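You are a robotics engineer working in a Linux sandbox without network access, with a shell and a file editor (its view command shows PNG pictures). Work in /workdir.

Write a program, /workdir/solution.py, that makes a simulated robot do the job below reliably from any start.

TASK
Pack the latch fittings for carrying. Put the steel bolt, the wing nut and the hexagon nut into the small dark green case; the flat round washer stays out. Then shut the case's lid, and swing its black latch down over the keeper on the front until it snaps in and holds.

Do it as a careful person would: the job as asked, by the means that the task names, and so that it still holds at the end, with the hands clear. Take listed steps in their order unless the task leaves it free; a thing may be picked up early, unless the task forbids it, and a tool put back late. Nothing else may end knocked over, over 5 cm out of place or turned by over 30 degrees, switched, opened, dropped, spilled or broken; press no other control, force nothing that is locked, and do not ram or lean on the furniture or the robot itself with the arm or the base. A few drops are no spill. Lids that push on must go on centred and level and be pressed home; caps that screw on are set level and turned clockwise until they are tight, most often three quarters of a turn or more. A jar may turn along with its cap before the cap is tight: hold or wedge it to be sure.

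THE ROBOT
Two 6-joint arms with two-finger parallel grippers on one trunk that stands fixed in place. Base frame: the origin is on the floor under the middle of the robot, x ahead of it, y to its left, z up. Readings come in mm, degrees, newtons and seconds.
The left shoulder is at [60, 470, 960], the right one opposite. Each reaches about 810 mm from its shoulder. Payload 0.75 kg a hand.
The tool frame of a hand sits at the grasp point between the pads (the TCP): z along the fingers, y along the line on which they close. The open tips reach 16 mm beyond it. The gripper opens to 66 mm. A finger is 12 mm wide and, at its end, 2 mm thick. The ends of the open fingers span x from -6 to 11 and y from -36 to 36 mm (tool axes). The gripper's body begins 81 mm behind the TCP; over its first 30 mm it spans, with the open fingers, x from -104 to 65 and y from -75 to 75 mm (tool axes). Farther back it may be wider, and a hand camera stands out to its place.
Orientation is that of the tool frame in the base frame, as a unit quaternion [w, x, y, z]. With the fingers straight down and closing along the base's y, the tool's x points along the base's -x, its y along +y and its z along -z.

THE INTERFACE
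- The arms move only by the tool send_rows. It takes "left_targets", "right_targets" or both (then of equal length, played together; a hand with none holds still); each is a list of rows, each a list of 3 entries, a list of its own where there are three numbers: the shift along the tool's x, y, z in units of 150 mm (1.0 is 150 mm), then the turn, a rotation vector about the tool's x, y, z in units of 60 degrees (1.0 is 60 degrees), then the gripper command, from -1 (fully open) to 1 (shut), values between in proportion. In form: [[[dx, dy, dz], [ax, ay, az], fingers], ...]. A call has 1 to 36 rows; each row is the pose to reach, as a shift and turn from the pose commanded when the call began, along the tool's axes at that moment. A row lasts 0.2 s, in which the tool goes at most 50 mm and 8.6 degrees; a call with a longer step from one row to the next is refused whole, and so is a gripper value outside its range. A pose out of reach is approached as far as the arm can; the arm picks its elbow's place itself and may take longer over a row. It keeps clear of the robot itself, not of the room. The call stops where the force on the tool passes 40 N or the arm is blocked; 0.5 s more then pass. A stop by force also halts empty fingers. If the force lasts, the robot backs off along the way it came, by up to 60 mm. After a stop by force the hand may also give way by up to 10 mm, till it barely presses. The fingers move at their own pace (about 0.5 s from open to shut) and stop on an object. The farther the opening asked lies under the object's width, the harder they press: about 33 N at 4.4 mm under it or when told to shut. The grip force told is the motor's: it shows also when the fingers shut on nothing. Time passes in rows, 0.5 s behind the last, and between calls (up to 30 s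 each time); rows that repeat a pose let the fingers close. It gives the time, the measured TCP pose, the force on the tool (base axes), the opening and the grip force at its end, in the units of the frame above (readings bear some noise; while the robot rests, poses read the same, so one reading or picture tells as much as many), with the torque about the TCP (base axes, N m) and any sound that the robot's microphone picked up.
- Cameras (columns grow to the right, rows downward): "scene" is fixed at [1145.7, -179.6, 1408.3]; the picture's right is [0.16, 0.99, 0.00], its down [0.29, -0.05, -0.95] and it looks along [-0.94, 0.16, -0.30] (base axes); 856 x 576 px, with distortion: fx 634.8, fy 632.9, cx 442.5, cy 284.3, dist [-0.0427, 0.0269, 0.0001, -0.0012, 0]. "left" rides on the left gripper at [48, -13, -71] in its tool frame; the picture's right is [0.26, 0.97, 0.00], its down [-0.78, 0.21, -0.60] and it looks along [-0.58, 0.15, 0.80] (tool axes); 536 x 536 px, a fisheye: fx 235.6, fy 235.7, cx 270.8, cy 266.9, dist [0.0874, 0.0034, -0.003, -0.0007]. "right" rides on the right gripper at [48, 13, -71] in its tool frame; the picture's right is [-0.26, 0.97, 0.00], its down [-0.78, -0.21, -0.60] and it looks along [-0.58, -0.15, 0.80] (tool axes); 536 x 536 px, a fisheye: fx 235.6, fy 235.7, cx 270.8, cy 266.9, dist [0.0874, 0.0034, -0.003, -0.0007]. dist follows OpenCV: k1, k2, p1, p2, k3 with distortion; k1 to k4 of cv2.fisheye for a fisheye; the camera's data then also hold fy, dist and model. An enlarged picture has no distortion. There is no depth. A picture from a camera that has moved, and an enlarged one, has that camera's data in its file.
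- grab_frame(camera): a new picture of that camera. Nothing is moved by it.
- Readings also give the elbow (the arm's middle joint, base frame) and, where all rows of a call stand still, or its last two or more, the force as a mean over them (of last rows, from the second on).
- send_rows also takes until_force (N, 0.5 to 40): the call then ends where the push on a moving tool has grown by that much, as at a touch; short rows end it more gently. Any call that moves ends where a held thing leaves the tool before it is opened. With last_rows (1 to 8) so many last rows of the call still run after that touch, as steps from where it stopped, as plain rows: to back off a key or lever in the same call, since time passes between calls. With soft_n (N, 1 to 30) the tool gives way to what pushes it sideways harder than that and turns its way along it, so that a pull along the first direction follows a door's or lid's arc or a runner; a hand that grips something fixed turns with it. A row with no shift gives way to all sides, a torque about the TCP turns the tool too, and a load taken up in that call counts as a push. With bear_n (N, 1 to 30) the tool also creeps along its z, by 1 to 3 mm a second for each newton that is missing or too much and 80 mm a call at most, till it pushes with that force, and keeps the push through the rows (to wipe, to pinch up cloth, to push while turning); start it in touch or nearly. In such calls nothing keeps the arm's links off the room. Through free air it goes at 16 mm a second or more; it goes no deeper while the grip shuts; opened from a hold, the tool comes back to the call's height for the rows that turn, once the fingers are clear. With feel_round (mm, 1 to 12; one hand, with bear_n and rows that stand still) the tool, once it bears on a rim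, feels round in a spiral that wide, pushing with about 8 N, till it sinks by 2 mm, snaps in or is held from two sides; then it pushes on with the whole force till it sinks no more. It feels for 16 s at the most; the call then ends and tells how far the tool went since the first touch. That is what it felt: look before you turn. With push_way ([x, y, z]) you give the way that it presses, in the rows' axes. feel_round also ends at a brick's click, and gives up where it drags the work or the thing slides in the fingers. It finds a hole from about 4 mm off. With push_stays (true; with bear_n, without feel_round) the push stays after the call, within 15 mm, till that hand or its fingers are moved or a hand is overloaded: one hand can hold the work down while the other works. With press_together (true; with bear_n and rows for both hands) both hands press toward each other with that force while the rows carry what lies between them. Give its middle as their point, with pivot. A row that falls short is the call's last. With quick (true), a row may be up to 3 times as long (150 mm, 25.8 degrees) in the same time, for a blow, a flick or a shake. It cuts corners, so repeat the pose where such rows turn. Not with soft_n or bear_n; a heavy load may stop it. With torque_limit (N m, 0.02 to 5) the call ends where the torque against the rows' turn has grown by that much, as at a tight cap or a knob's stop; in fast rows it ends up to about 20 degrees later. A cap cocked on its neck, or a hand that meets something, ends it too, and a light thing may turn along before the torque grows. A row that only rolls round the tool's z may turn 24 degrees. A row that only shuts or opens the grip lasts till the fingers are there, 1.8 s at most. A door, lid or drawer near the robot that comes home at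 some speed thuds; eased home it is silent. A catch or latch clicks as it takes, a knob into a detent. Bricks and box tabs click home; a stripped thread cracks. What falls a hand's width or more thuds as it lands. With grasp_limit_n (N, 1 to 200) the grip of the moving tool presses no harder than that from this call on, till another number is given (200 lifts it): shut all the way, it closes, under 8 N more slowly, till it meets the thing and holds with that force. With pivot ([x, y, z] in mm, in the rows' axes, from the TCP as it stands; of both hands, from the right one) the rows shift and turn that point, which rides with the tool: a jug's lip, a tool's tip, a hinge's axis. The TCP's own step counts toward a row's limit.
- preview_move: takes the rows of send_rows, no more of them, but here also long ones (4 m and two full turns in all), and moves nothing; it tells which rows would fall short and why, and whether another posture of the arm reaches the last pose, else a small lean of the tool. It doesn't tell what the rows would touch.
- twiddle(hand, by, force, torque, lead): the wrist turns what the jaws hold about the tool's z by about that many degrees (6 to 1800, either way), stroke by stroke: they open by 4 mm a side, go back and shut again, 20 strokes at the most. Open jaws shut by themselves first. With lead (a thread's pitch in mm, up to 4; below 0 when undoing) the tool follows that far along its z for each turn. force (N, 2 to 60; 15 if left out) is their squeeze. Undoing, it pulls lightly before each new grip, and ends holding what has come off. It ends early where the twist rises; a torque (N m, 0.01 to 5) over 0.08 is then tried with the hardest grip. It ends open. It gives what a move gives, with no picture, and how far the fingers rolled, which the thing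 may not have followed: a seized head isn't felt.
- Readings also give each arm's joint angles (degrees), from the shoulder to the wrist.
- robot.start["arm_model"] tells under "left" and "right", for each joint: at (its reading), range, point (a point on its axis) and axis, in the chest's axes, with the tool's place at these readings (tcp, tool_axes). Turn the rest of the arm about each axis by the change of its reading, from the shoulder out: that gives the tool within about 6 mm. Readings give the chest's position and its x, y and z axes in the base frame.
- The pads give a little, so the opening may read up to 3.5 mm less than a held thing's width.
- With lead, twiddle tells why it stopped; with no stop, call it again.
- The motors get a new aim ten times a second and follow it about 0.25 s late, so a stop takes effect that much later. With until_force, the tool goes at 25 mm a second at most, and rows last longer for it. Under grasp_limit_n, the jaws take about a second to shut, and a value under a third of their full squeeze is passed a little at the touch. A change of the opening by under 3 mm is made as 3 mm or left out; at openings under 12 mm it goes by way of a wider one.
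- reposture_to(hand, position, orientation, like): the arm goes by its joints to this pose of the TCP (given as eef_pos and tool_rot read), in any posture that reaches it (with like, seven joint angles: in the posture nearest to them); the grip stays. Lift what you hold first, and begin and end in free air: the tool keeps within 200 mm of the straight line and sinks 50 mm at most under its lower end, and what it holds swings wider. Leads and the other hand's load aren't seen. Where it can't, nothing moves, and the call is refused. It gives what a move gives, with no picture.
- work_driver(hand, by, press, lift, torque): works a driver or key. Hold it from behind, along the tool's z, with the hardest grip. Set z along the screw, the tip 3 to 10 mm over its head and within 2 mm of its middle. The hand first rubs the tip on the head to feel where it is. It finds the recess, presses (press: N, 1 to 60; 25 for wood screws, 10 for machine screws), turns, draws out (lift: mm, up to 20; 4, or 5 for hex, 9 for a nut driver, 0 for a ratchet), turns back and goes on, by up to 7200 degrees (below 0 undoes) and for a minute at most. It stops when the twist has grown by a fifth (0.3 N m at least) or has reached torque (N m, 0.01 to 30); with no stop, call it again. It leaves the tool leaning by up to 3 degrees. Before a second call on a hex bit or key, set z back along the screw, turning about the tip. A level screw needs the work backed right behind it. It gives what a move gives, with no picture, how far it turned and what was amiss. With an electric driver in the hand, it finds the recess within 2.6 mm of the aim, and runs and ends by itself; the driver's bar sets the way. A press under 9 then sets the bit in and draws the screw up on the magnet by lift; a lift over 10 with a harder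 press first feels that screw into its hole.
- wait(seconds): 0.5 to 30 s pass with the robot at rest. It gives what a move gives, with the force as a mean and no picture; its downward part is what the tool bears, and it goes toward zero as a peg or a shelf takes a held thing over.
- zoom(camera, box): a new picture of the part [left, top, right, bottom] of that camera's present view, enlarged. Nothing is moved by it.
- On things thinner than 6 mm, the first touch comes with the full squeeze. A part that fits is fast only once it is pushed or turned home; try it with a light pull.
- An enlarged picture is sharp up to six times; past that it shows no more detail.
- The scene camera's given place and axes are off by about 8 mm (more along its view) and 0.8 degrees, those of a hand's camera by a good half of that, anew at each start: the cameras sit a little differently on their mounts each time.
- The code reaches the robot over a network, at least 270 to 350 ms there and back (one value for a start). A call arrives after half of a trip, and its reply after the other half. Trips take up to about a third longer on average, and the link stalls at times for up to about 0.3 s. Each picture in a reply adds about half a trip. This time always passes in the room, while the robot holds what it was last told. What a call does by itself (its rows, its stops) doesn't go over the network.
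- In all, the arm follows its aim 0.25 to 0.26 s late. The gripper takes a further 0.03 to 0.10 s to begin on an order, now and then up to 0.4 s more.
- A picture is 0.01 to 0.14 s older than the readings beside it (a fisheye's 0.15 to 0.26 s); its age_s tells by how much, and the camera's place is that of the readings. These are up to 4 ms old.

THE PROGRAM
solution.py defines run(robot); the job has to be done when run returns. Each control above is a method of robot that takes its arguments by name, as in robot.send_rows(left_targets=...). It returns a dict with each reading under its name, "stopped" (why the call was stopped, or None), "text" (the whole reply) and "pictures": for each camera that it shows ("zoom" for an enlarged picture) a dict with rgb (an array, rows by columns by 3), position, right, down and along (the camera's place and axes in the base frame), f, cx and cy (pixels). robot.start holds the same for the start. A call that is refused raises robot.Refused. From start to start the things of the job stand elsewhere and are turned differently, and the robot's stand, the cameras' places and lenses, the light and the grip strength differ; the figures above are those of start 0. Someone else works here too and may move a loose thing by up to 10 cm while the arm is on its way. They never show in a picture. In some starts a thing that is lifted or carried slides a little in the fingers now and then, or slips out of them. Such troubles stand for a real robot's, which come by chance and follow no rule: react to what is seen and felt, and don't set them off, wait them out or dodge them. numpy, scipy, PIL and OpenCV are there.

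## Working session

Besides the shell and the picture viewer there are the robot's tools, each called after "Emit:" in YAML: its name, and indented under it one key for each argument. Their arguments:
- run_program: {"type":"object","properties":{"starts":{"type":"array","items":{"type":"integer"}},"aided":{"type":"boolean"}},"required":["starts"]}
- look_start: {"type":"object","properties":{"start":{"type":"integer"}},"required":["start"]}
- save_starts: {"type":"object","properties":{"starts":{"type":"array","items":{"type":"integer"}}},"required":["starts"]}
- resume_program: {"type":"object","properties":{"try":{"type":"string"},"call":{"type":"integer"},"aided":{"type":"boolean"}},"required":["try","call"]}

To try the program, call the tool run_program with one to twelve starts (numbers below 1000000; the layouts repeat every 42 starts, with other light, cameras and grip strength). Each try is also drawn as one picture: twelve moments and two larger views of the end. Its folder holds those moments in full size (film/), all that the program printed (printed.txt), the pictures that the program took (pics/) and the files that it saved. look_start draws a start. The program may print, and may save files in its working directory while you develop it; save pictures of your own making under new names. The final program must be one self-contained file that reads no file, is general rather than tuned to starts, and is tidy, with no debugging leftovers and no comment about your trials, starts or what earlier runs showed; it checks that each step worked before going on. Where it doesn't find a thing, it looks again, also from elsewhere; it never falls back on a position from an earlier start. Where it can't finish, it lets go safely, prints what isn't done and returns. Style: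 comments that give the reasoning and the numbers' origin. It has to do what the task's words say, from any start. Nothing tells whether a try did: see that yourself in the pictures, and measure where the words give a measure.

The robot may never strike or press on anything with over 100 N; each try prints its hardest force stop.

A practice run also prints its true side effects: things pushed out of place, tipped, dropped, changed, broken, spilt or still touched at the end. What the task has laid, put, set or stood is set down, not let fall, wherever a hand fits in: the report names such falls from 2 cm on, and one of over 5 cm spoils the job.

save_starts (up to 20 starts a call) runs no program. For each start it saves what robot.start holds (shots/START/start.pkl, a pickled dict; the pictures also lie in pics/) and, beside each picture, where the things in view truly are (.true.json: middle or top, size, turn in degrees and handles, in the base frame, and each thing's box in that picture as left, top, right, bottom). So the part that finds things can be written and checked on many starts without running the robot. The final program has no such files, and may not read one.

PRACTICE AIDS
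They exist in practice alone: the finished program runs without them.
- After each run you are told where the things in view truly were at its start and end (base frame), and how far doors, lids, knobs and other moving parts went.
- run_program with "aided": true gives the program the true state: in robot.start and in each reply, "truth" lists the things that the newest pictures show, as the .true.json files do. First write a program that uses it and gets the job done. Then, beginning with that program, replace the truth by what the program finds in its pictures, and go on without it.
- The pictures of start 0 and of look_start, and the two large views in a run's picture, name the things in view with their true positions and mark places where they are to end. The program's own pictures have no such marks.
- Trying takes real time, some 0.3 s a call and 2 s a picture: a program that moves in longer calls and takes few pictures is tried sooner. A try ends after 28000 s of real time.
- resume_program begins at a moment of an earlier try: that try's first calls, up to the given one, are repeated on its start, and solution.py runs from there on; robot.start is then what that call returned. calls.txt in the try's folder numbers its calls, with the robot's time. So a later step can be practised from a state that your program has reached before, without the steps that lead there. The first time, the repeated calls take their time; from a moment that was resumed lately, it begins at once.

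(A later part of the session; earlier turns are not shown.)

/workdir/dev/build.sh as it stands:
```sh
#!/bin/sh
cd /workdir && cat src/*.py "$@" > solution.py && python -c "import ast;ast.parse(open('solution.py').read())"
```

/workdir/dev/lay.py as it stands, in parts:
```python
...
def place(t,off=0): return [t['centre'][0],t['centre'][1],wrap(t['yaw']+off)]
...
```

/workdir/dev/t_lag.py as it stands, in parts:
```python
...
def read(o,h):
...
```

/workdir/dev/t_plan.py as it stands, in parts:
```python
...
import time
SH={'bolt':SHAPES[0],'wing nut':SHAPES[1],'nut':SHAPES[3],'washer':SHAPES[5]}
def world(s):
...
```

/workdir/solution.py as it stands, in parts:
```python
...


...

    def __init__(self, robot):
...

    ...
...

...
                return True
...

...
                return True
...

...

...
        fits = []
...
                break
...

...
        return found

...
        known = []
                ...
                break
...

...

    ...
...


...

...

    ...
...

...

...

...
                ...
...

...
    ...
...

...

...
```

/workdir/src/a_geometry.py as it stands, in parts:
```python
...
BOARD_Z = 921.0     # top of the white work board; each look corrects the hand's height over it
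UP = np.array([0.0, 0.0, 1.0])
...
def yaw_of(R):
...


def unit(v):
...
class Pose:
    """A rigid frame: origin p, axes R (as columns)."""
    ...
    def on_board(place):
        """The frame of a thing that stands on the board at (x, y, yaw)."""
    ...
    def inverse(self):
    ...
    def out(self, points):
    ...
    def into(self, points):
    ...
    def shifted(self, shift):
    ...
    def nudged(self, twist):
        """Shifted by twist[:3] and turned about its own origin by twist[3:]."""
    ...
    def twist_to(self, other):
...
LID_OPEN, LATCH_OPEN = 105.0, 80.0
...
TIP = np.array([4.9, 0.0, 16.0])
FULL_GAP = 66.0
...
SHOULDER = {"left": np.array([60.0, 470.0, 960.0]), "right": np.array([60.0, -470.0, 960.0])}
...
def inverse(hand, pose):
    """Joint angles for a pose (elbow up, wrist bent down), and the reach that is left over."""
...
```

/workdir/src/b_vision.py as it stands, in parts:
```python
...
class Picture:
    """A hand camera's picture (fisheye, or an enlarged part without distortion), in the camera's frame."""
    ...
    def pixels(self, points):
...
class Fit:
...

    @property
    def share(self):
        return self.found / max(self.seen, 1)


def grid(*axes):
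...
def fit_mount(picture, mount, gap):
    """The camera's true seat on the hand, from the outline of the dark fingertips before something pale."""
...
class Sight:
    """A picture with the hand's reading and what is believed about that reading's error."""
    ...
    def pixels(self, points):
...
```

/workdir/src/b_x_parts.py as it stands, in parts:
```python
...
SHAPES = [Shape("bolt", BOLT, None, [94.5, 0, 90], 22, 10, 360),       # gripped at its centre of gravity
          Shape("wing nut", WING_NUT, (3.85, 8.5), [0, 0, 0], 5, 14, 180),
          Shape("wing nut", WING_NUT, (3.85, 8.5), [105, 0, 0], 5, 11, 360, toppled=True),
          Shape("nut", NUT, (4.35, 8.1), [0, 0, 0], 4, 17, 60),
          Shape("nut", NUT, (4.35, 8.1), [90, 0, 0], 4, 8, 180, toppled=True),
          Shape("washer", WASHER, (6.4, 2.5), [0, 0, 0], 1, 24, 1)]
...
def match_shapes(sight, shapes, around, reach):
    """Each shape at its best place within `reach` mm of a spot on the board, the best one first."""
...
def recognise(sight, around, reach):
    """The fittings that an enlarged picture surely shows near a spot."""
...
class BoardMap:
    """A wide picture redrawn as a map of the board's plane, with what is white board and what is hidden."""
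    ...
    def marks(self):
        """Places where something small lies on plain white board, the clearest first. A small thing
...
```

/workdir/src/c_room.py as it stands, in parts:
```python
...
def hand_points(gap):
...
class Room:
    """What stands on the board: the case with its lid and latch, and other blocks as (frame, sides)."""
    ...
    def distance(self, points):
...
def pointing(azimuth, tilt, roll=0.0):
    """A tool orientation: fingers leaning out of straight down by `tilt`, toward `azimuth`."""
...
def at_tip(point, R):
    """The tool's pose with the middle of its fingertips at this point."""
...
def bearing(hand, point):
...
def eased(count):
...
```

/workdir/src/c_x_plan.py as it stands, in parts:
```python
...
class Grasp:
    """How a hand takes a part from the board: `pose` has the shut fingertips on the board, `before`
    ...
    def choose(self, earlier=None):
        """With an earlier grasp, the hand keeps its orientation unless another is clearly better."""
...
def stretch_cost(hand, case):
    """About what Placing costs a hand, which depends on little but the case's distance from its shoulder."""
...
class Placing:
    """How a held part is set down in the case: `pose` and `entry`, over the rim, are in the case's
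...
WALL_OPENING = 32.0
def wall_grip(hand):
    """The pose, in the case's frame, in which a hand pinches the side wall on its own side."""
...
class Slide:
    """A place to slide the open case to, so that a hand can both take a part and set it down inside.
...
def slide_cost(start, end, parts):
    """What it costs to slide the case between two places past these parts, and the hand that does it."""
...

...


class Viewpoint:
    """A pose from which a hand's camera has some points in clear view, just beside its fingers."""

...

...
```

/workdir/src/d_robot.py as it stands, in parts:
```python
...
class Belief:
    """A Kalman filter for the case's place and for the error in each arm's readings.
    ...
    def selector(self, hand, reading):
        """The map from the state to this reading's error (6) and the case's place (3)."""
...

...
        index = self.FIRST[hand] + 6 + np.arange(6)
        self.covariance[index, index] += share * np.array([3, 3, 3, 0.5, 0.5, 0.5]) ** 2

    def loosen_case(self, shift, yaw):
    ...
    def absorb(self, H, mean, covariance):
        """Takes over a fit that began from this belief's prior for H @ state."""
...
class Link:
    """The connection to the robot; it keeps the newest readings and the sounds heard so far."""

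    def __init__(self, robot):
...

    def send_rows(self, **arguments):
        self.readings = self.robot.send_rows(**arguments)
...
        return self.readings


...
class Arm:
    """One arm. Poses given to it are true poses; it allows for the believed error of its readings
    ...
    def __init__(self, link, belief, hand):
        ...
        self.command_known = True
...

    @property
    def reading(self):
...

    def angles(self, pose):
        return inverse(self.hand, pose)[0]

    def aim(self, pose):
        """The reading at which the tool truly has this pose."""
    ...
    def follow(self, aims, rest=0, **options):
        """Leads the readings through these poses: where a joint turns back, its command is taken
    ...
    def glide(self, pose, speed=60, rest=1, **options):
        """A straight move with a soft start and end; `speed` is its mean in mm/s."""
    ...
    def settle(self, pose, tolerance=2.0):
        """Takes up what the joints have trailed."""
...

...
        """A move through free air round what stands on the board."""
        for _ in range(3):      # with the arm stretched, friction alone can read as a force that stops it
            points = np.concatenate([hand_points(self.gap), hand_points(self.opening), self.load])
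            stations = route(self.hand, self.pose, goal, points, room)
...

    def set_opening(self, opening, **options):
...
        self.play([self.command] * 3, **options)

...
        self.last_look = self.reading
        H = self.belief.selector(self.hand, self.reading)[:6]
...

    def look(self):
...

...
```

```bash
cd /workdir && sed -i 's/(80 \* len(low) \/\/ kept)/(56 * len(low) \/\/ kept)/' src/c_x_plan.py && python - <<'E'
s=open('src/d_robot.py').read()
i=s.index("    def sight(self, data):")
s=s[:i]+'''    def sight(self, picture):
        self.belief.drift(self.hand, self.last_look.twist_to(self.reading))
        self.last_look = self.reading
        H = self.belief.selector(self.hand, self.reading)[:6]
        return Sight(picture, self.reading, self.mount, self.gap, H @ self.belief.mean, H @ self.belief.covariance @ H.T)

    def look(self):
        return self.sight(Picture(self.link.robot.grab_frame(camera=self.hand)["pictures"][self.hand]))

    def zoom(self, point, radius):
        """An enlarged picture of what lies within `radius` mm of a point."""
        seen = (self.pose @ self.mount).into(point)
        half = int(np.clip(radius * self.lens.focal[0] / np.linalg.norm(seen), 45, 200))    # 45 px is the sixfold limit
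        left, top = np.clip(self.lens.pixels(seen) - half, 0, self.lens.size - 2 * half).astype(int).tolist()
        reply = self.link.robot.zoom(camera=self.hand, box=[left, top, left + 2 * half, top + 2 * half])
        return self.sight(Picture(reply["pictures"]["zoom"]))
'''
s=s.replace('''        self.mount = self.reading.inverse() @ Picture(link.robot.start["pictures"][hand]).told
''','''        self.lens = Picture(link.robot.start["pictures"][hand])
        self.mount = self.reading.inverse() @ self.lens.told
''')
s=s.replace("def travel(self, goal, room, load=np.zeros((0, 3)), stride=42):","def travel(self, goal, room, stride=42):")
s=s.replace('''board; `load` gives a held thing's points."""''','''board."""''')
s=s.replace("hand_points(self.opening), load])","hand_points(self.opening), self.load])")
s=s.replace("        self.opening = FULL_GAP\n","        self.opening, self.load = FULL_GAP, np.zeros((0, 3))      # load: the points of a held part, in the tool's frame\n")
s=s.replace('''    def set_opening(self, opening, **options):
        self.opening = float(np.clip(opening, 0, FULL_GAP))
''','''    def set_opening(self, opening, **options):
        self.opening, self.load = float(np.clip(opening, 0, FULL_GAP)), np.zeros((0, 3))
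''')
s=s.replace('''    def drift(self, hand, twist):
        # Between looks 250 mm apart the remainder changes by about 3 mm and half a degree.
        share = min(1.0, 0.05 + np.linalg.norm(twist * [1, 1, 1, 3, 3, 3]) / 250)
        index = self.FIRST[hand] + 6 + np.arange(6)
        self.covariance[index, index] += share * np.array([3, 3, 3, 0.5, 0.5, 0.5]) ** 2
''','''    def loosen_arm(self, hand, share):
        # Between looks 250 mm apart the remainder changes by about 3 mm and half a degree: that is a share of 1.
        index = self.FIRST[hand] + 6 + np.arange(6)
        self.covariance[index, index] += share * np.array([3, 3, 3, 0.5, 0.5, 0.5]) ** 2
''')
s=s.replace('''        self.belief.drift(self.hand, self.last_look.twist_to(self.reading))
''','''        moved = np.linalg.norm(self.last_look.twist_to(self.reading) * [1, 1, 1, 3, 3, 3])
        self.belief.loosen_arm(self.hand, min(1.0, 0.02 + moved / 250))
''')
s=s.replace('''        self.robot, self.readings = robot, robot.start
''','''        self.robot, self.readings, self.sounds = robot, robot.start, []
''').replace('''        self.readings = self.robot.send_rows(**arguments)
''','''        self.readings = self.robot.send_rows(**arguments)
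        if self.readings.get("heard"):
            self.sounds.append(str(self.readings["heard"]))
''').replace("it keeps the newest readings.","it keeps the newest readings and the sounds heard so far.")
open('src/d_robot.py','w').write(s)
s=open('src/c_x_plan.py').read()
s=s.replace('''class Viewpoint:''','''def overview(hand, swing=0.0):
    """A pose that shows the hand's half of the board and is too high to meet anything on it."""
    tip = [320, 260 * np.sign(SHOULDER[hand][1]), 1200]
    return at_tip(tip, pointing(bearing(hand, tip) + swing, 24))


class Viewpoint:''')
open('src/c_x_plan.py','w').write(s)
E
cat > src/e_job.py <<'E'


# ---------------------------------------------------------------------------
# The job
# ---------------------------------------------------------------------------

FITTINGS = ("bolt", "wing nut", "nut")


class Unfinished(Exception):
    """The job can't go on; the message says why."""


class Bench:
    """What is known about the things on the board, and the ways of looking at them."""

    def __init__(self, robot):
        self.link, self.belief = Link(robot), Belief()
        self.arms = {hand: Arm(self.link, self.belief, hand) for hand in SHOULDER}
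        self.at_work = set()                        # the hands that are away from their rest
        self.case_known, self.lid, self.latch = False, LID_OPEN, LATCH_OPEN
        self.loose, self.packed = {}, {}            # parts by name: on the board, and in the case's frame

    @property
    def case(self):
        return self.belief.case

    @property
    def case_place(self):
        return self.belief.mean[:3].copy()

    @property
    def missing(self):
        return [name for name in FITTINGS if name not in self.loose and name not in self.packed]

    def room(self, but=None):
        return Room(self.case, self.lid, self.latch, [part.block for part in self.loose.values() if part.name != but])

    def use(self, *hands):
        """The first of these arms; any other goes back to its rest, out of the way."""
        for hand in sorted(self.at_work - set(hands)):
            self.arms[hand].travel(self.arms[hand].home, self.room())
        self.at_work = set(hands)
        return self.arms[hands[0]] if hands else None

    def see_case(self, arm, sight=None):
        """Corrects the belief from a picture, and tells whether the case was made out in it. It is
        sought near its believed place first, then anywhere, since someone may have moved it."""
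        sight = sight or arm.look()
        self.belief.loosen_case(1, 0.5)
        H = self.belief.selector(arm.hand, arm.reading)
        for moved, turned in ((0, 0), (100, 20))[not self.case_known:]:
            covariance = H @ self.belief.covariance @ H.T + np.diag(np.r_[np.zeros(6), moved, moved, turned] ** 2)
            fit = fit_case(sight, self.lid, H @ self.belief.mean, covariance, search=moved > 0)
            note("case", arm.hand, moved, fit and (fit.found, fit.seen, round(fit.surprise), fit.params - H @ self.belief.mean))
            if fit and fit.found >= 60 and fit.share > 0.5 and fit.surprise < 40:
                self.belief.loosen_case(moved, turned)
                self.belief.absorb(H, fit.params, fit.covariance)
                sight.error, sight.covariance, self.case_known = fit.params[:6], fit.covariance[:6, :6], True
                return True
        return False

    def find_case(self, arm):
        """Seeks the case from high up, turning the hand if it doesn't show."""
        for swing in (0, -30, 30):
            arm.travel(overview(arm.hand, swing), self.room())
            if self.see_case(arm):
                return True
        return False

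    def approach(self, arm, pose):
        """Brings a hand to a pose in the case's frame and checks the case's place from there.
        False if the case has been moved, so that what was planned no longer holds."""
        planned = self.case_place
        arm.travel(self.case @ pose, self.room())
        if not self.see_case(arm):
            if not self.find_case(arm):
                raise Unfinished("the case is no longer to be seen")
            if np.linalg.norm(self.case_place - planned) < 15:
                arm.travel(self.case @ pose, self.room())
        return np.linalg.norm(self.case_place - planned) < 15

    def seat_camera(self, arm):
        """Learns how the camera sits on the hand, with the fingertips before the board beside the case."""
        fits = []
        for ahead, aside in ((0, 190), (-60, 230), (50, 240)):
            spot = np.array([min(self.case.p[0], 400) + ahead, np.clip(self.case.p[1] + arm.side * aside, -380, 310), BOARD_Z])
            R = pointing(bearing(arm.hand, spot), 15)
            arm.travel(at_tip(spot - 100 * R @ unit(TIP - arm.mount.p), R), self.room())
            sight = arm.look()
            fits.append(fit_mount(sight.picture, arm.mount, arm.gap))
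            note("mount", arm.hand, fits[-1].params, fits[-1].found, fits[-1].seen)
            if fits[-1].share > 0.9:
                break
        best = max(fits, key=lambda fit: fit.found)
        if best.share > 0.7:
            arm.mount = arm.mount.nudged(best.params)
            self.belief.loosen_arm(arm.hand, 2)     # what was learnt so far took the camera's error for the arm's
        self.see_case(arm, arm.sight(sight.picture))

    def examine(self, arm, spot):
        """Enlarges a spot of the board and notes the fittings there."""
        found = recognise(arm.zoom([*spot[:2], BOARD_Z + 5], 55), spot[:2], 28)
        note("examine", arm.hand, spot[:2], [(part.name, round(part.score, 1), part.place) for part in found])
        for part in found:
            self.loose[part.name] = part
            self.packed.pop(part.name, None)
        return found

    def scan(self, arm, sight, most=7):
        """Examines the marks on the board that a wide picture shows, until nothing is missing."""
        known = []
        for spot in BoardMap(sight, self.case, self.lid).marks():
            if most == 0 or not self.missing and "washer" in self.loose:
                break
            if all(part.distance(spot) > 15 for part in known + list(self.loose.values())):
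                known += self.examine(arm, spot)
                most -= 1

    def lookouts(self):
        """Hands and poses to search from: the overviews, then views of what the case hides."""
        for hand in SHOULDER:
            yield hand, overview(hand)
        for x, y in ((115, 0), (0, 115), (0, -115), (-110, 0), (170, 130), (170, -130), (230, 0)):
            views = [Viewpoint(hand, arm.mount, [self.case.out([x, y, 5])], self.room()) for hand, arm in self.arms.items()]
            view = min(views, key=lambda view: view.cost)
            if view.possible:
                yield view.hand, view.pose
        for hand in SHOULDER:
            for swing in (-35, 35):
                yield hand, overview(hand, swing)

    def search(self, lookouts):
        for hand, pose in lookouts:
            arm = self.use(hand)
            arm.opening = FULL_GAP
            arm.travel(pose, self.room())
            sight = arm.look()
            self.see_case(arm, sight)
            self.scan(arm, sight)
            if not self.missing:
                return

    def survey(self):
        """The first look round, in which each hand also learns its camera's seat."""
        if not any(self.find_case(self.use(hand)) for hand in ("right", "left")):
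            raise Unfinished("the case was not found")
        for hand in ("right", "left"):
            self.search([(hand, overview(hand))])
            self.seat_camera(self.arms[hand])


class Packer(Bench):
    """Puts the fittings into the case."""

    def __init__(self, robot):
        super().__init__(robot)
        self.slid = np.zeros(3)     # how far the hands have moved the case from where it stood

    def pack_all(self):
        for _ in range(14):
            if self.missing:
                self.search(self.lookouts())
            waiting = [name for name in FITTINGS if name in self.loose]
            if not waiting:
                break
            self.pack(waiting[0])

    def pack(self, name):
        """One attempt. What it changes is noted in `loose` and `packed`."""
        grasp = self.choose_grasp(name)
        grasp = grasp and self.pick(grasp)
        if grasp:
            self.set_down(grasp)

    def choose_grasp(self, name):
        """The easier hand's grasp. Where neither hand can well both take the part and reach into the
        case, or the part lies under the open lid, the case is slid to a better place first."""
        for may_slide in (True, False):
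            grasps = [Grasp(hand, self.loose[name], self.room(but=name)).choose() for hand in SHOULDER]
            cost, grasp = min(((g.cost + stretch_cost(g.hand, self.case), g) for g in grasps), key=lambda entry: entry[0])
            note("grasp", name, grasp.hand, round(cost, 1), grasp.values, round(grasp.free), round(grasp.slack))
            if not may_slide or cost < 4.2:
                break
            slides = [Slide(g, self.case_place, list(self.loose.values())) for g in grasps if g.free > 0]
            slide = min(slides, key=lambda slide: slide.cost, default=None)
            if not slide or slide.cost > cost - 1:
                break
            self.slide(slide.place - self.case_place)
        return grasp if grasp.possible else None

    def slide(self, change):
        """Slides the open case by its side wall."""
        arm = self.use(slide_cost(self.case_place, self.case_place + change, self.loose.values())[1])
        grip = wall_grip(arm.hand)
        above = grip.shifted(-55 * grip.R[:, 2])
        arm.opening = WALL_OPENING
        if not self.approach(arm, above):
            return
        start = self.case_place
        arm.settle(self.case @ above)
        arm.glide(self.case @ grip)
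        arm.set_opening(0, grasp_limit_n=15)        # ample for the light case, and kind to its plastic
        note("wall", arm.gap, change)
        if arm.gap > 1.5:
            steps = int(np.linalg.norm(change * [1, 1, 2]) / 7) + 3
            arm.follow([arm.aim(Pose.on_board(start + share * change) @ grip) for share in eased(steps)], rest=1)
            dragged = arm.pose @ grip.inverse()
            self.belief.mean[:3] = [*dragged.p[:2], yaw_of(dragged.R)]
        self.belief.loosen_case(6, 4)
        arm.set_opening(WALL_OPENING, grasp_limit_n=200)
        arm.glide(self.case @ above)
        if not self.see_case(arm) and not self.find_case(arm):
            raise Unfinished("the case is no longer to be seen")
        self.slid += self.case_place - start
        note("slid", self.slid)

    def look_for(self, arm, part):
        """A close look at a part, where it should be and then round there. None if it is gone."""
        del self.loose[part.name]
        for match in self.examine(arm, part.place):
            if match.name == part.name:
                H = self.belief.selector(arm.hand, arm.reading)[:6]
                note("  error change", match.fit.params[:6] - H @ self.belief.mean)
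                self.belief.absorb(H, match.fit.params[:6], match.fit.covariance[:6, :6])
                return match
        self.scan(arm, arm.look(), most=4)
        return self.loose.get(part.name)

    def pick(self, grasp):
        """Takes a part from the board. Gives the grasp as it was made, or None."""
        arm, name = self.use(grasp.hand), grasp.part.name
        for _ in range(4):
            arm.opening = grasp.opening
            arm.travel(grasp.before, self.room())
            part = self.look_for(arm, grasp.part)
            if not part or np.linalg.norm(part.place[:2] - grasp.part.place[:2]) > 40:
                return None
            grasp = Grasp(arm.hand, part, self.room(but=name)).choose(grasp)
            if not grasp.possible:
                return None
            if np.linalg.norm(arm.pose.twist_to(grasp.before) * [1, 1, 1, 2, 2, 2]) < 25:
                break
        arm.opening = grasp.opening
        arm.settle(grasp.before)
        self.touch_down(arm, grasp.pose)
        if abs(grasp.pose.R[2, 1]) > 0.08:      # on a slope the lower fingertip rises as it closes
            arm.set_opening(part.shape.width + 7)
            self.touch_down(arm, grasp.pose)
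        arm.set_opening(0)
        note("gripped", name, arm.gap)
        if arm.gap < 0.45 * part.shape.width:
            arm.set_opening(grasp.opening)
            arm.glide(grasp.before)
            return None
        del self.loose[name]
        arm.load = grasp.held.out(part.shape.points)
        arm.glide(grasp.before)
        return grasp

    @staticmethod
    def touch_down(arm, pose):
        """Lowers the fingertips until the board stops them; the soft arm then presses with a few newtons."""
        for depth in (5, 10, 15):
            arm.glide(pose.shifted(-depth * UP), 45)
            note("  touch", depth, pose.R.T @ (arm.pose.p - pose.p), (arm.pose.p - pose.p)[2].round(1))
            if arm.pose.p[2] > pose.p[2] - depth + 3:
                break

    def set_down(self, grasp):
        """Sets the held part down in the case, or else back where it was taken."""
        arm, name = self.arms[grasp.hand], grasp.part.name
        for _ in range(3):
            placing = Placing(grasp, self.room(), list(self.packed.values()), len(self.packed) < len(FITTINGS) - 1)
            note("placing", round(placing.cost, 1), np.array([placing.free, placing.slack, placing.fall, placing.apart]), placing.rest.place)
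            if not placing.possible or not arm.holds:
                break
            if not self.approach(arm, placing.entry) or not arm.holds:
                continue
            entry, pose = self.case @ placing.entry, self.case @ placing.pose
            arm.settle(entry)
            arm.glide(pose)
            arm.settle(pose, 3)
            note("  down", arm.pose.p - pose.p, arm.gap)
            if arm.holds and arm.pose.p[2] - pose.p[2] + placing.fall < 42:
                arm.set_opening(max(placing.opening, arm.gap + 8))
                arm.glide(entry)
                self.packed[name] = placing.rest
                note("packed", name)
                return
            arm.glide(entry)
        self.put_back(arm, grasp)

    def put_back(self, arm, grasp):
        if arm.holds:
            arm.travel(grasp.before, self.room())
            self.touch_down(arm, grasp.pose)
            self.loose[grasp.part.name] = grasp.part
            arm.set_opening(grasp.opening)
            arm.glide(grasp.before)
        else:
            arm.set_opening(grasp.opening)
E
python - <<'E'
s=open('/workdir/src/d_robot.py').read()
s=s.replace('''    def angles(self, pose):''','''    @property
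    def holds(self):
        return len(self.load) > 0 and self.gap > 2.5

    def angles(self, pose):''')
open('/workdir/src/d_robot.py','w').write(s)
E
cat > dev/devlog.py <<'E'


import pickle, time, traceback
np.set_printoptions(linewidth=200, suppress=True, precision=1, legacy='1.25')
LOG=open('notes.txt','w'); REC=None
def note(*a):
    print(f"[{len(REC.log)-1} p{REC.pics}]",*a,file=LOG,flush=True)
class Rec:
    """dev only: records calls"""
    def __init__(s, robot):
        global REC; REC=s
        s.r=robot; s.start=robot.start; s.Refused=robot.Refused; s.log=[('start',{},robot.start)]; s.known={t['name']:t for t in robot.start.get('truth',[])}; s.pics=0
    def __getattr__(s, name):
        def call(**kw):
            o=getattr(s.r,name)(**kw); s.log.append((name,kw,{k:v for k,v in o.items() if k!='pictures'})); s.pics+=len(o.get('pictures') or {})
            for t in o.get('truth') or []:
                k=s.known.get(t['name'])
                if k and t['name'] in ('small case','bolt','nut','wing nut','washer') and name!='send_rows' and (np.linalg.norm(np.subtract(t['centre'],k['centre']))>2.5): note('   TRUE',t['name'],k['centre'],'->',t['centre'],t['yaw'],t['tilt'])
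                if name!='send_rows' or not k: s.known[t['name']]=t
            if name=='send_rows':
                e=extra(o)
                if e or o['stopped']: note('   REPLY',o['stopped'],e)
            return o
        return call
    def save(s): pickle.dump(s.log,open('log.pkl','wb'))
def extra(o):
    known=('clock','left_','right_','chest','left joints','right joints','stopped')
    return [l[:150] for l in o['text'].split('\n') if l and not l.startswith(known)]
_fit_case=fit_case; FITS=[]
def fit_case(sight,lid,prior,cov,search):
    f=_fit_case(sight,lid,prior,cov,search)
    FITS.append(dict(pic=REC.pics,rgb=sight.picture.rgb.astype(np.uint8),lens={k:v for k,v in vars(sight.picture).items() if k not in('rgb','told')},reading=(sight.reading.p,sight.reading.R),mount=(sight.mount.p,sight.mount.R),gap=sight.gap,error=sight.error,lid=lid,prior=prior,cov=cov,search=search,truth=dict(REC.known),res=f and (f.found,f.seen,f.params)))
    return f
E
sed -i 's/self.picture, self.reading, self.mount = picture, reading, mount/self.picture, self.reading, self.mount, self.gap = picture, reading, mount, gap/' src/b_vision.py
cat > dev/exp14.py <<'E'
def run(robot):
    robot=Rec(robot); job=Packer(robot); t=time.time()
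    try:
        job.survey(); job.pack_all()
        views=[Viewpoint(h,a.mount,job.case.out(grid([-25,35],[-40,40],[6])),job.room()) for h,a in job.arms.items()]
        v=min(views,key=lambda v:v.cost); arm=job.use(v.hand); arm.opening=66; arm.travel(v.pose,job.room()); job.see_case(arm)
        s=arm.zoom(job.case.out([5,0,5]),80); note('inside',v.cost,[(m.name,round(m.score,1),job.case.into(m.frame.p)) for m in match_shapes(s,SHAPES,job.case.p[:2],50)])
        job.use()
    except Exception: note(traceback.format_exc()); print('EXC')
    print('packed',list(job.packed),job.slid,len(robot.log),robot.pics,round(time.time()-t)); robot.save(); pickle.dump(FITS,open('fits.pkl','wb'))
E
dev/build.sh dev/devlog.py dev/exp14.py
```

```text
(no output)
```

Emit:
run_program:
  starts: [0]
  aided: true

```text
start 0: the program ran to its end; ended at 186 s after 72 calls; force stops 0; side effects: none; picture: runs/022_start0/film.png
truly, at the start (base frame, mm): bolt middle [360.0, 289.0, 930.0], turned 89.0 degrees; small case middle [405.0, 66.0, 958.0], turned -84.0 degrees; wing nut middle [292.0, -53.0, 931.0], turned 144.0 degrees; nut middle [473.0, 324.0, 925.0], turned 71.0 degrees; small case lid middle [507.0, 77.0, 1054.0], turned to 105.0 degrees (shut 0.0, open 105.0); small case latch middle [526.0, 79.0, 1139.0], turned to 80.0 degrees (shut 0.0, open 80.0); glue spreader middle [575.0, 655.0, 1021.0], turned -65.0 degrees; used sanding disc middle [535.0, 505.0, 851.0], turned -90.0 degrees; grinder pad middle [535.0, 505.0, 844.0], turned to 0.0 degrees (shut 0.0, open 360.0); cut-off glue bottle middle [575.0, 655.0, 885.0], turned -90.0 degrees
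truly, at the end (base frame, mm): bolt middle [408.0, 84.0, 934.0], turned 4.0 degrees; small case middle [406.0, 64.0, 958.0], turned -84.0 degrees; wing nut middle [414.0, 49.0, 935.0], turned -3.0 degrees; nut middle [401.0, 63.0, 929.0], turned -15.0 degrees; small case lid middle [508.0, 75.0, 1054.0], turned to 105.0 degrees (shut 0.0, open 105.0); small case latch middle [526.0, 77.0, 1139.0], turned to 80.0 degrees (shut 0.0, open 80.0); used sanding disc middle [535.0, 505.0, 851.0], turned -90.0 degrees; grinder pad middle [535.0, 505.0, 844.0], turned to 0.0 degrees (shut 0.0, open 360.0)
truly, parts that move: small case lid turns from 0 (shut) to 105 (open) degrees: 105 at the start, 105 to 105 on the way, 105 at the end; small case latch turns from 0 (shut) to 80 (open) degrees: 80 at the start, 80 to 80 on the way, 80 at the end; grinder pad turns from 0 (shut) to 360 (open) degrees: 0 at the start, 0 to 0 on the way, 0 at the end
packed ['bolt', 'wing nut', 'nut'] [0. 0. 0.] 73 24 400
```

```bash
cd /workdir && cat runs/022_start0/notes.txt; ls runs/022_start0/pics | tail -5
```

```text
[2 p1] case right 100 (108, 164, 1, array([  1.9,  -3.9,   3. ,  -1.2,  -1.2,   0.5, -51.3,  67.1,   7.7]))
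[4 p2] case right 0 (121, 181, 0, array([ 0.1, -0.3, -0. ,  0. , -0. , -0.3,  2.2, -0.5, -0.3]))
[5 p3] examine right [288.  -51.5] [('wing nut', 4.2, array([286.9, -55.3, 144.3]))]
[6 p4] examine right [ 501.  -114.5] [('washer', 5.9, array([ 499.9, -109.6,   -0.8]))]
[7 p5] examine right [423.  -96.5] []
[8 p6] examine right [339. 130.] [('nut', 4.4, array([344.4, 151. ,  79.7]))]
[9 p7] examine right [346.5 263.5] []
[10 p8] examine right [349.5 298. ] []
[11 p9] examine right [ 655.5 -314. ] []
[13 p10] mount right [ 1.9 -1.  12.1  0.3 -0.5 -0.8] 145 182
[15 p11] mount right [ 4.1  2.6  4.8 -0.  -0.5  0.1] 172 182
[15 p11] case right 0 (262, 310, 3, array([ 1.8, -5.8, -0.1, -0.2,  0.2, -0.2,  9.9, -3.6, -2. ]))
[18 p12] case left 0 (337, 368, 0, array([-0.5,  3.5,  1.8,  0.3,  0.3,  0.5, -6.1, -0.3,  0.8]))
[19 p13] examine left [474.  323.5] [('nut', 4.4, array([471.3, 323.6,   9.5]))]
[20 p14] examine left [355.5 265. ] [('bolt', 6.9, array([357.1, 283.2,  89.8]))]
[22 p15] mount left [ 2.4  2.6  6.9 -0.5 -0.2  1. ] 151 182
[24 p16] mount left [ 4.8 -0.9 -0.9 -0.1 -0.2  0. ] 170 182
[24 p16] case left 0 (100, 114, 2, array([ 0.7, -4.3, -0.9,  0.8, -0.5, -0.1, -0.4,  2.1,  0.1]))
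[24 p16] grasp bolt left 0.0 [-90.   0.   0.] 55 34
[26 p17] examine left [357.1 283.2] [('bolt', 6.5, array([359.6, 281.9,  90.8]))]
[26 p17]   error change [ 0.2 -0.2 -0.5  0.  -0.1  0. ]
[28 p17]   touch 5 [-0.1  0.6 -2.2] 2.2
[29 p17] gripped bolt 8.3
[30 p17] placing 0.1 [47.9  6.9  3.6 99. ] [-3.2 17.5  0.5]
[32 p18]    TRUE bolt [360.0, 289.0, 930.0] -> [403.0, 81.0, 1021.0] 5.0 3
[32 p18] case left 0 (146, 171, 3, array([-3. , -2.5, -3. , -0.4, -0.8,  0.7,  1.1,  0.1,  0.2]))
[34 p18]   down [ 0.3 -0.8 -0.1] 8.3
[36 p18] packed bolt
[36 p18] grasp wing nut left 0.1 [-34.2 -14.    1.5] 42 12
[38 p19]    TRUE bolt [403.0, 81.0, 1021.0] -> [408.0, 85.0, 934.0] 5.0 0
[38 p19] examine left [286.9 -55.3] [('wing nut', 5.1, array([291.8, -54.4, 144.9]))]
[38 p19]   error change [-0.  -0.  -0.8  0.  -0.  -0. ]
[41 p19]   touch 5 [-0.1 -3.2 -1.1] 1.0
[42 p19] gripped wing nut 11.5
[43 p19] placing 0.3 [35.7  6.8  7.4  9.4] [  3.3 -15.   -1.8]
[45 p20]    TRUE wing nut [292.0, -53.0, 931.0] -> [406.0, 54.0, 1015.0] 3.0 19
[45 p20] case left 0 (145, 172, 0, array([ 0.1,  0.1,  0.3, -0.2,  0.1, -0. , -0. , -0. ,  0. ]))
[49 p20]   down [ 0.2  0.3 -1.4] 11.5
[51 p20] packed wing nut
[51 p20] grasp nut left 0.0 [-110.1    5.2   -0. ] 60 12
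[53 p21]    TRUE wing nut [406.0, 54.0, 1015.0] -> [414.0, 54.0, 935.0] 4.0 0
[53 p21] examine left [471.3 323.6] [('nut', 4.1, array([471.4, 320.8,  11.7]))]
[53 p21]   error change [ 0.1  0.1  0.3 -0.   0.1 -0. ]
[54 p21]   touch 5 [2.2 0.6 0.5] -0.3
[55 p21] gripped nut 15.4
[56 p21] placing 1.0 [40.8  6.7  6.6 -4.9] [ -0.8  -3.1 -61.2]
[58 p22]    TRUE nut [473.0, 324.0, 925.0] -> [403.0, 62.0, 1021.0] 5.0 2
[58 p22] case left 0 (155, 181, 0, array([-0.3,  0.2,  0. , -0. , -0.2,  0.1,  0. , -0. , -0. ]))
[65 p22]   down [0.6 0.  5.1] 15.2
[67 p22] packed nut
[69 p23]    TRUE wing nut [414.0, 54.0, 935.0] -> [414.0, 49.0, 935.0] -3.0 0
[69 p23]    TRUE nut [403.0, 62.0, 1021.0] -> [401.0, 63.0, 929.0] -15.0 0
[69 p23] case left 0 (125, 131, 1, array([-0.5,  1.4,  0. ,  0.2,  0.2,  0.2, -0.2, -0.2,  0.4]))
[70 p24] inside 0.24672732373010262 [('nut', 6.8, array([-5.4, -0.7,  0. ])), ('bolt', 6.1, array([-2.9, 20.4,  0. ])), ('nut', 4.2, array([-8. , 15.3,  0. ])), ('wing nut', 4.2, array([  5.6, -16.3,   0. ])), ('washer', 2.5, array([-8.6, -0.4,  0. ])), ('wing nut', 0.6, array([12.8, 16.9,  0. ]))]
076_left.png
089_left.json
089_left.png
090_zoom.json
090_zoom.png
```

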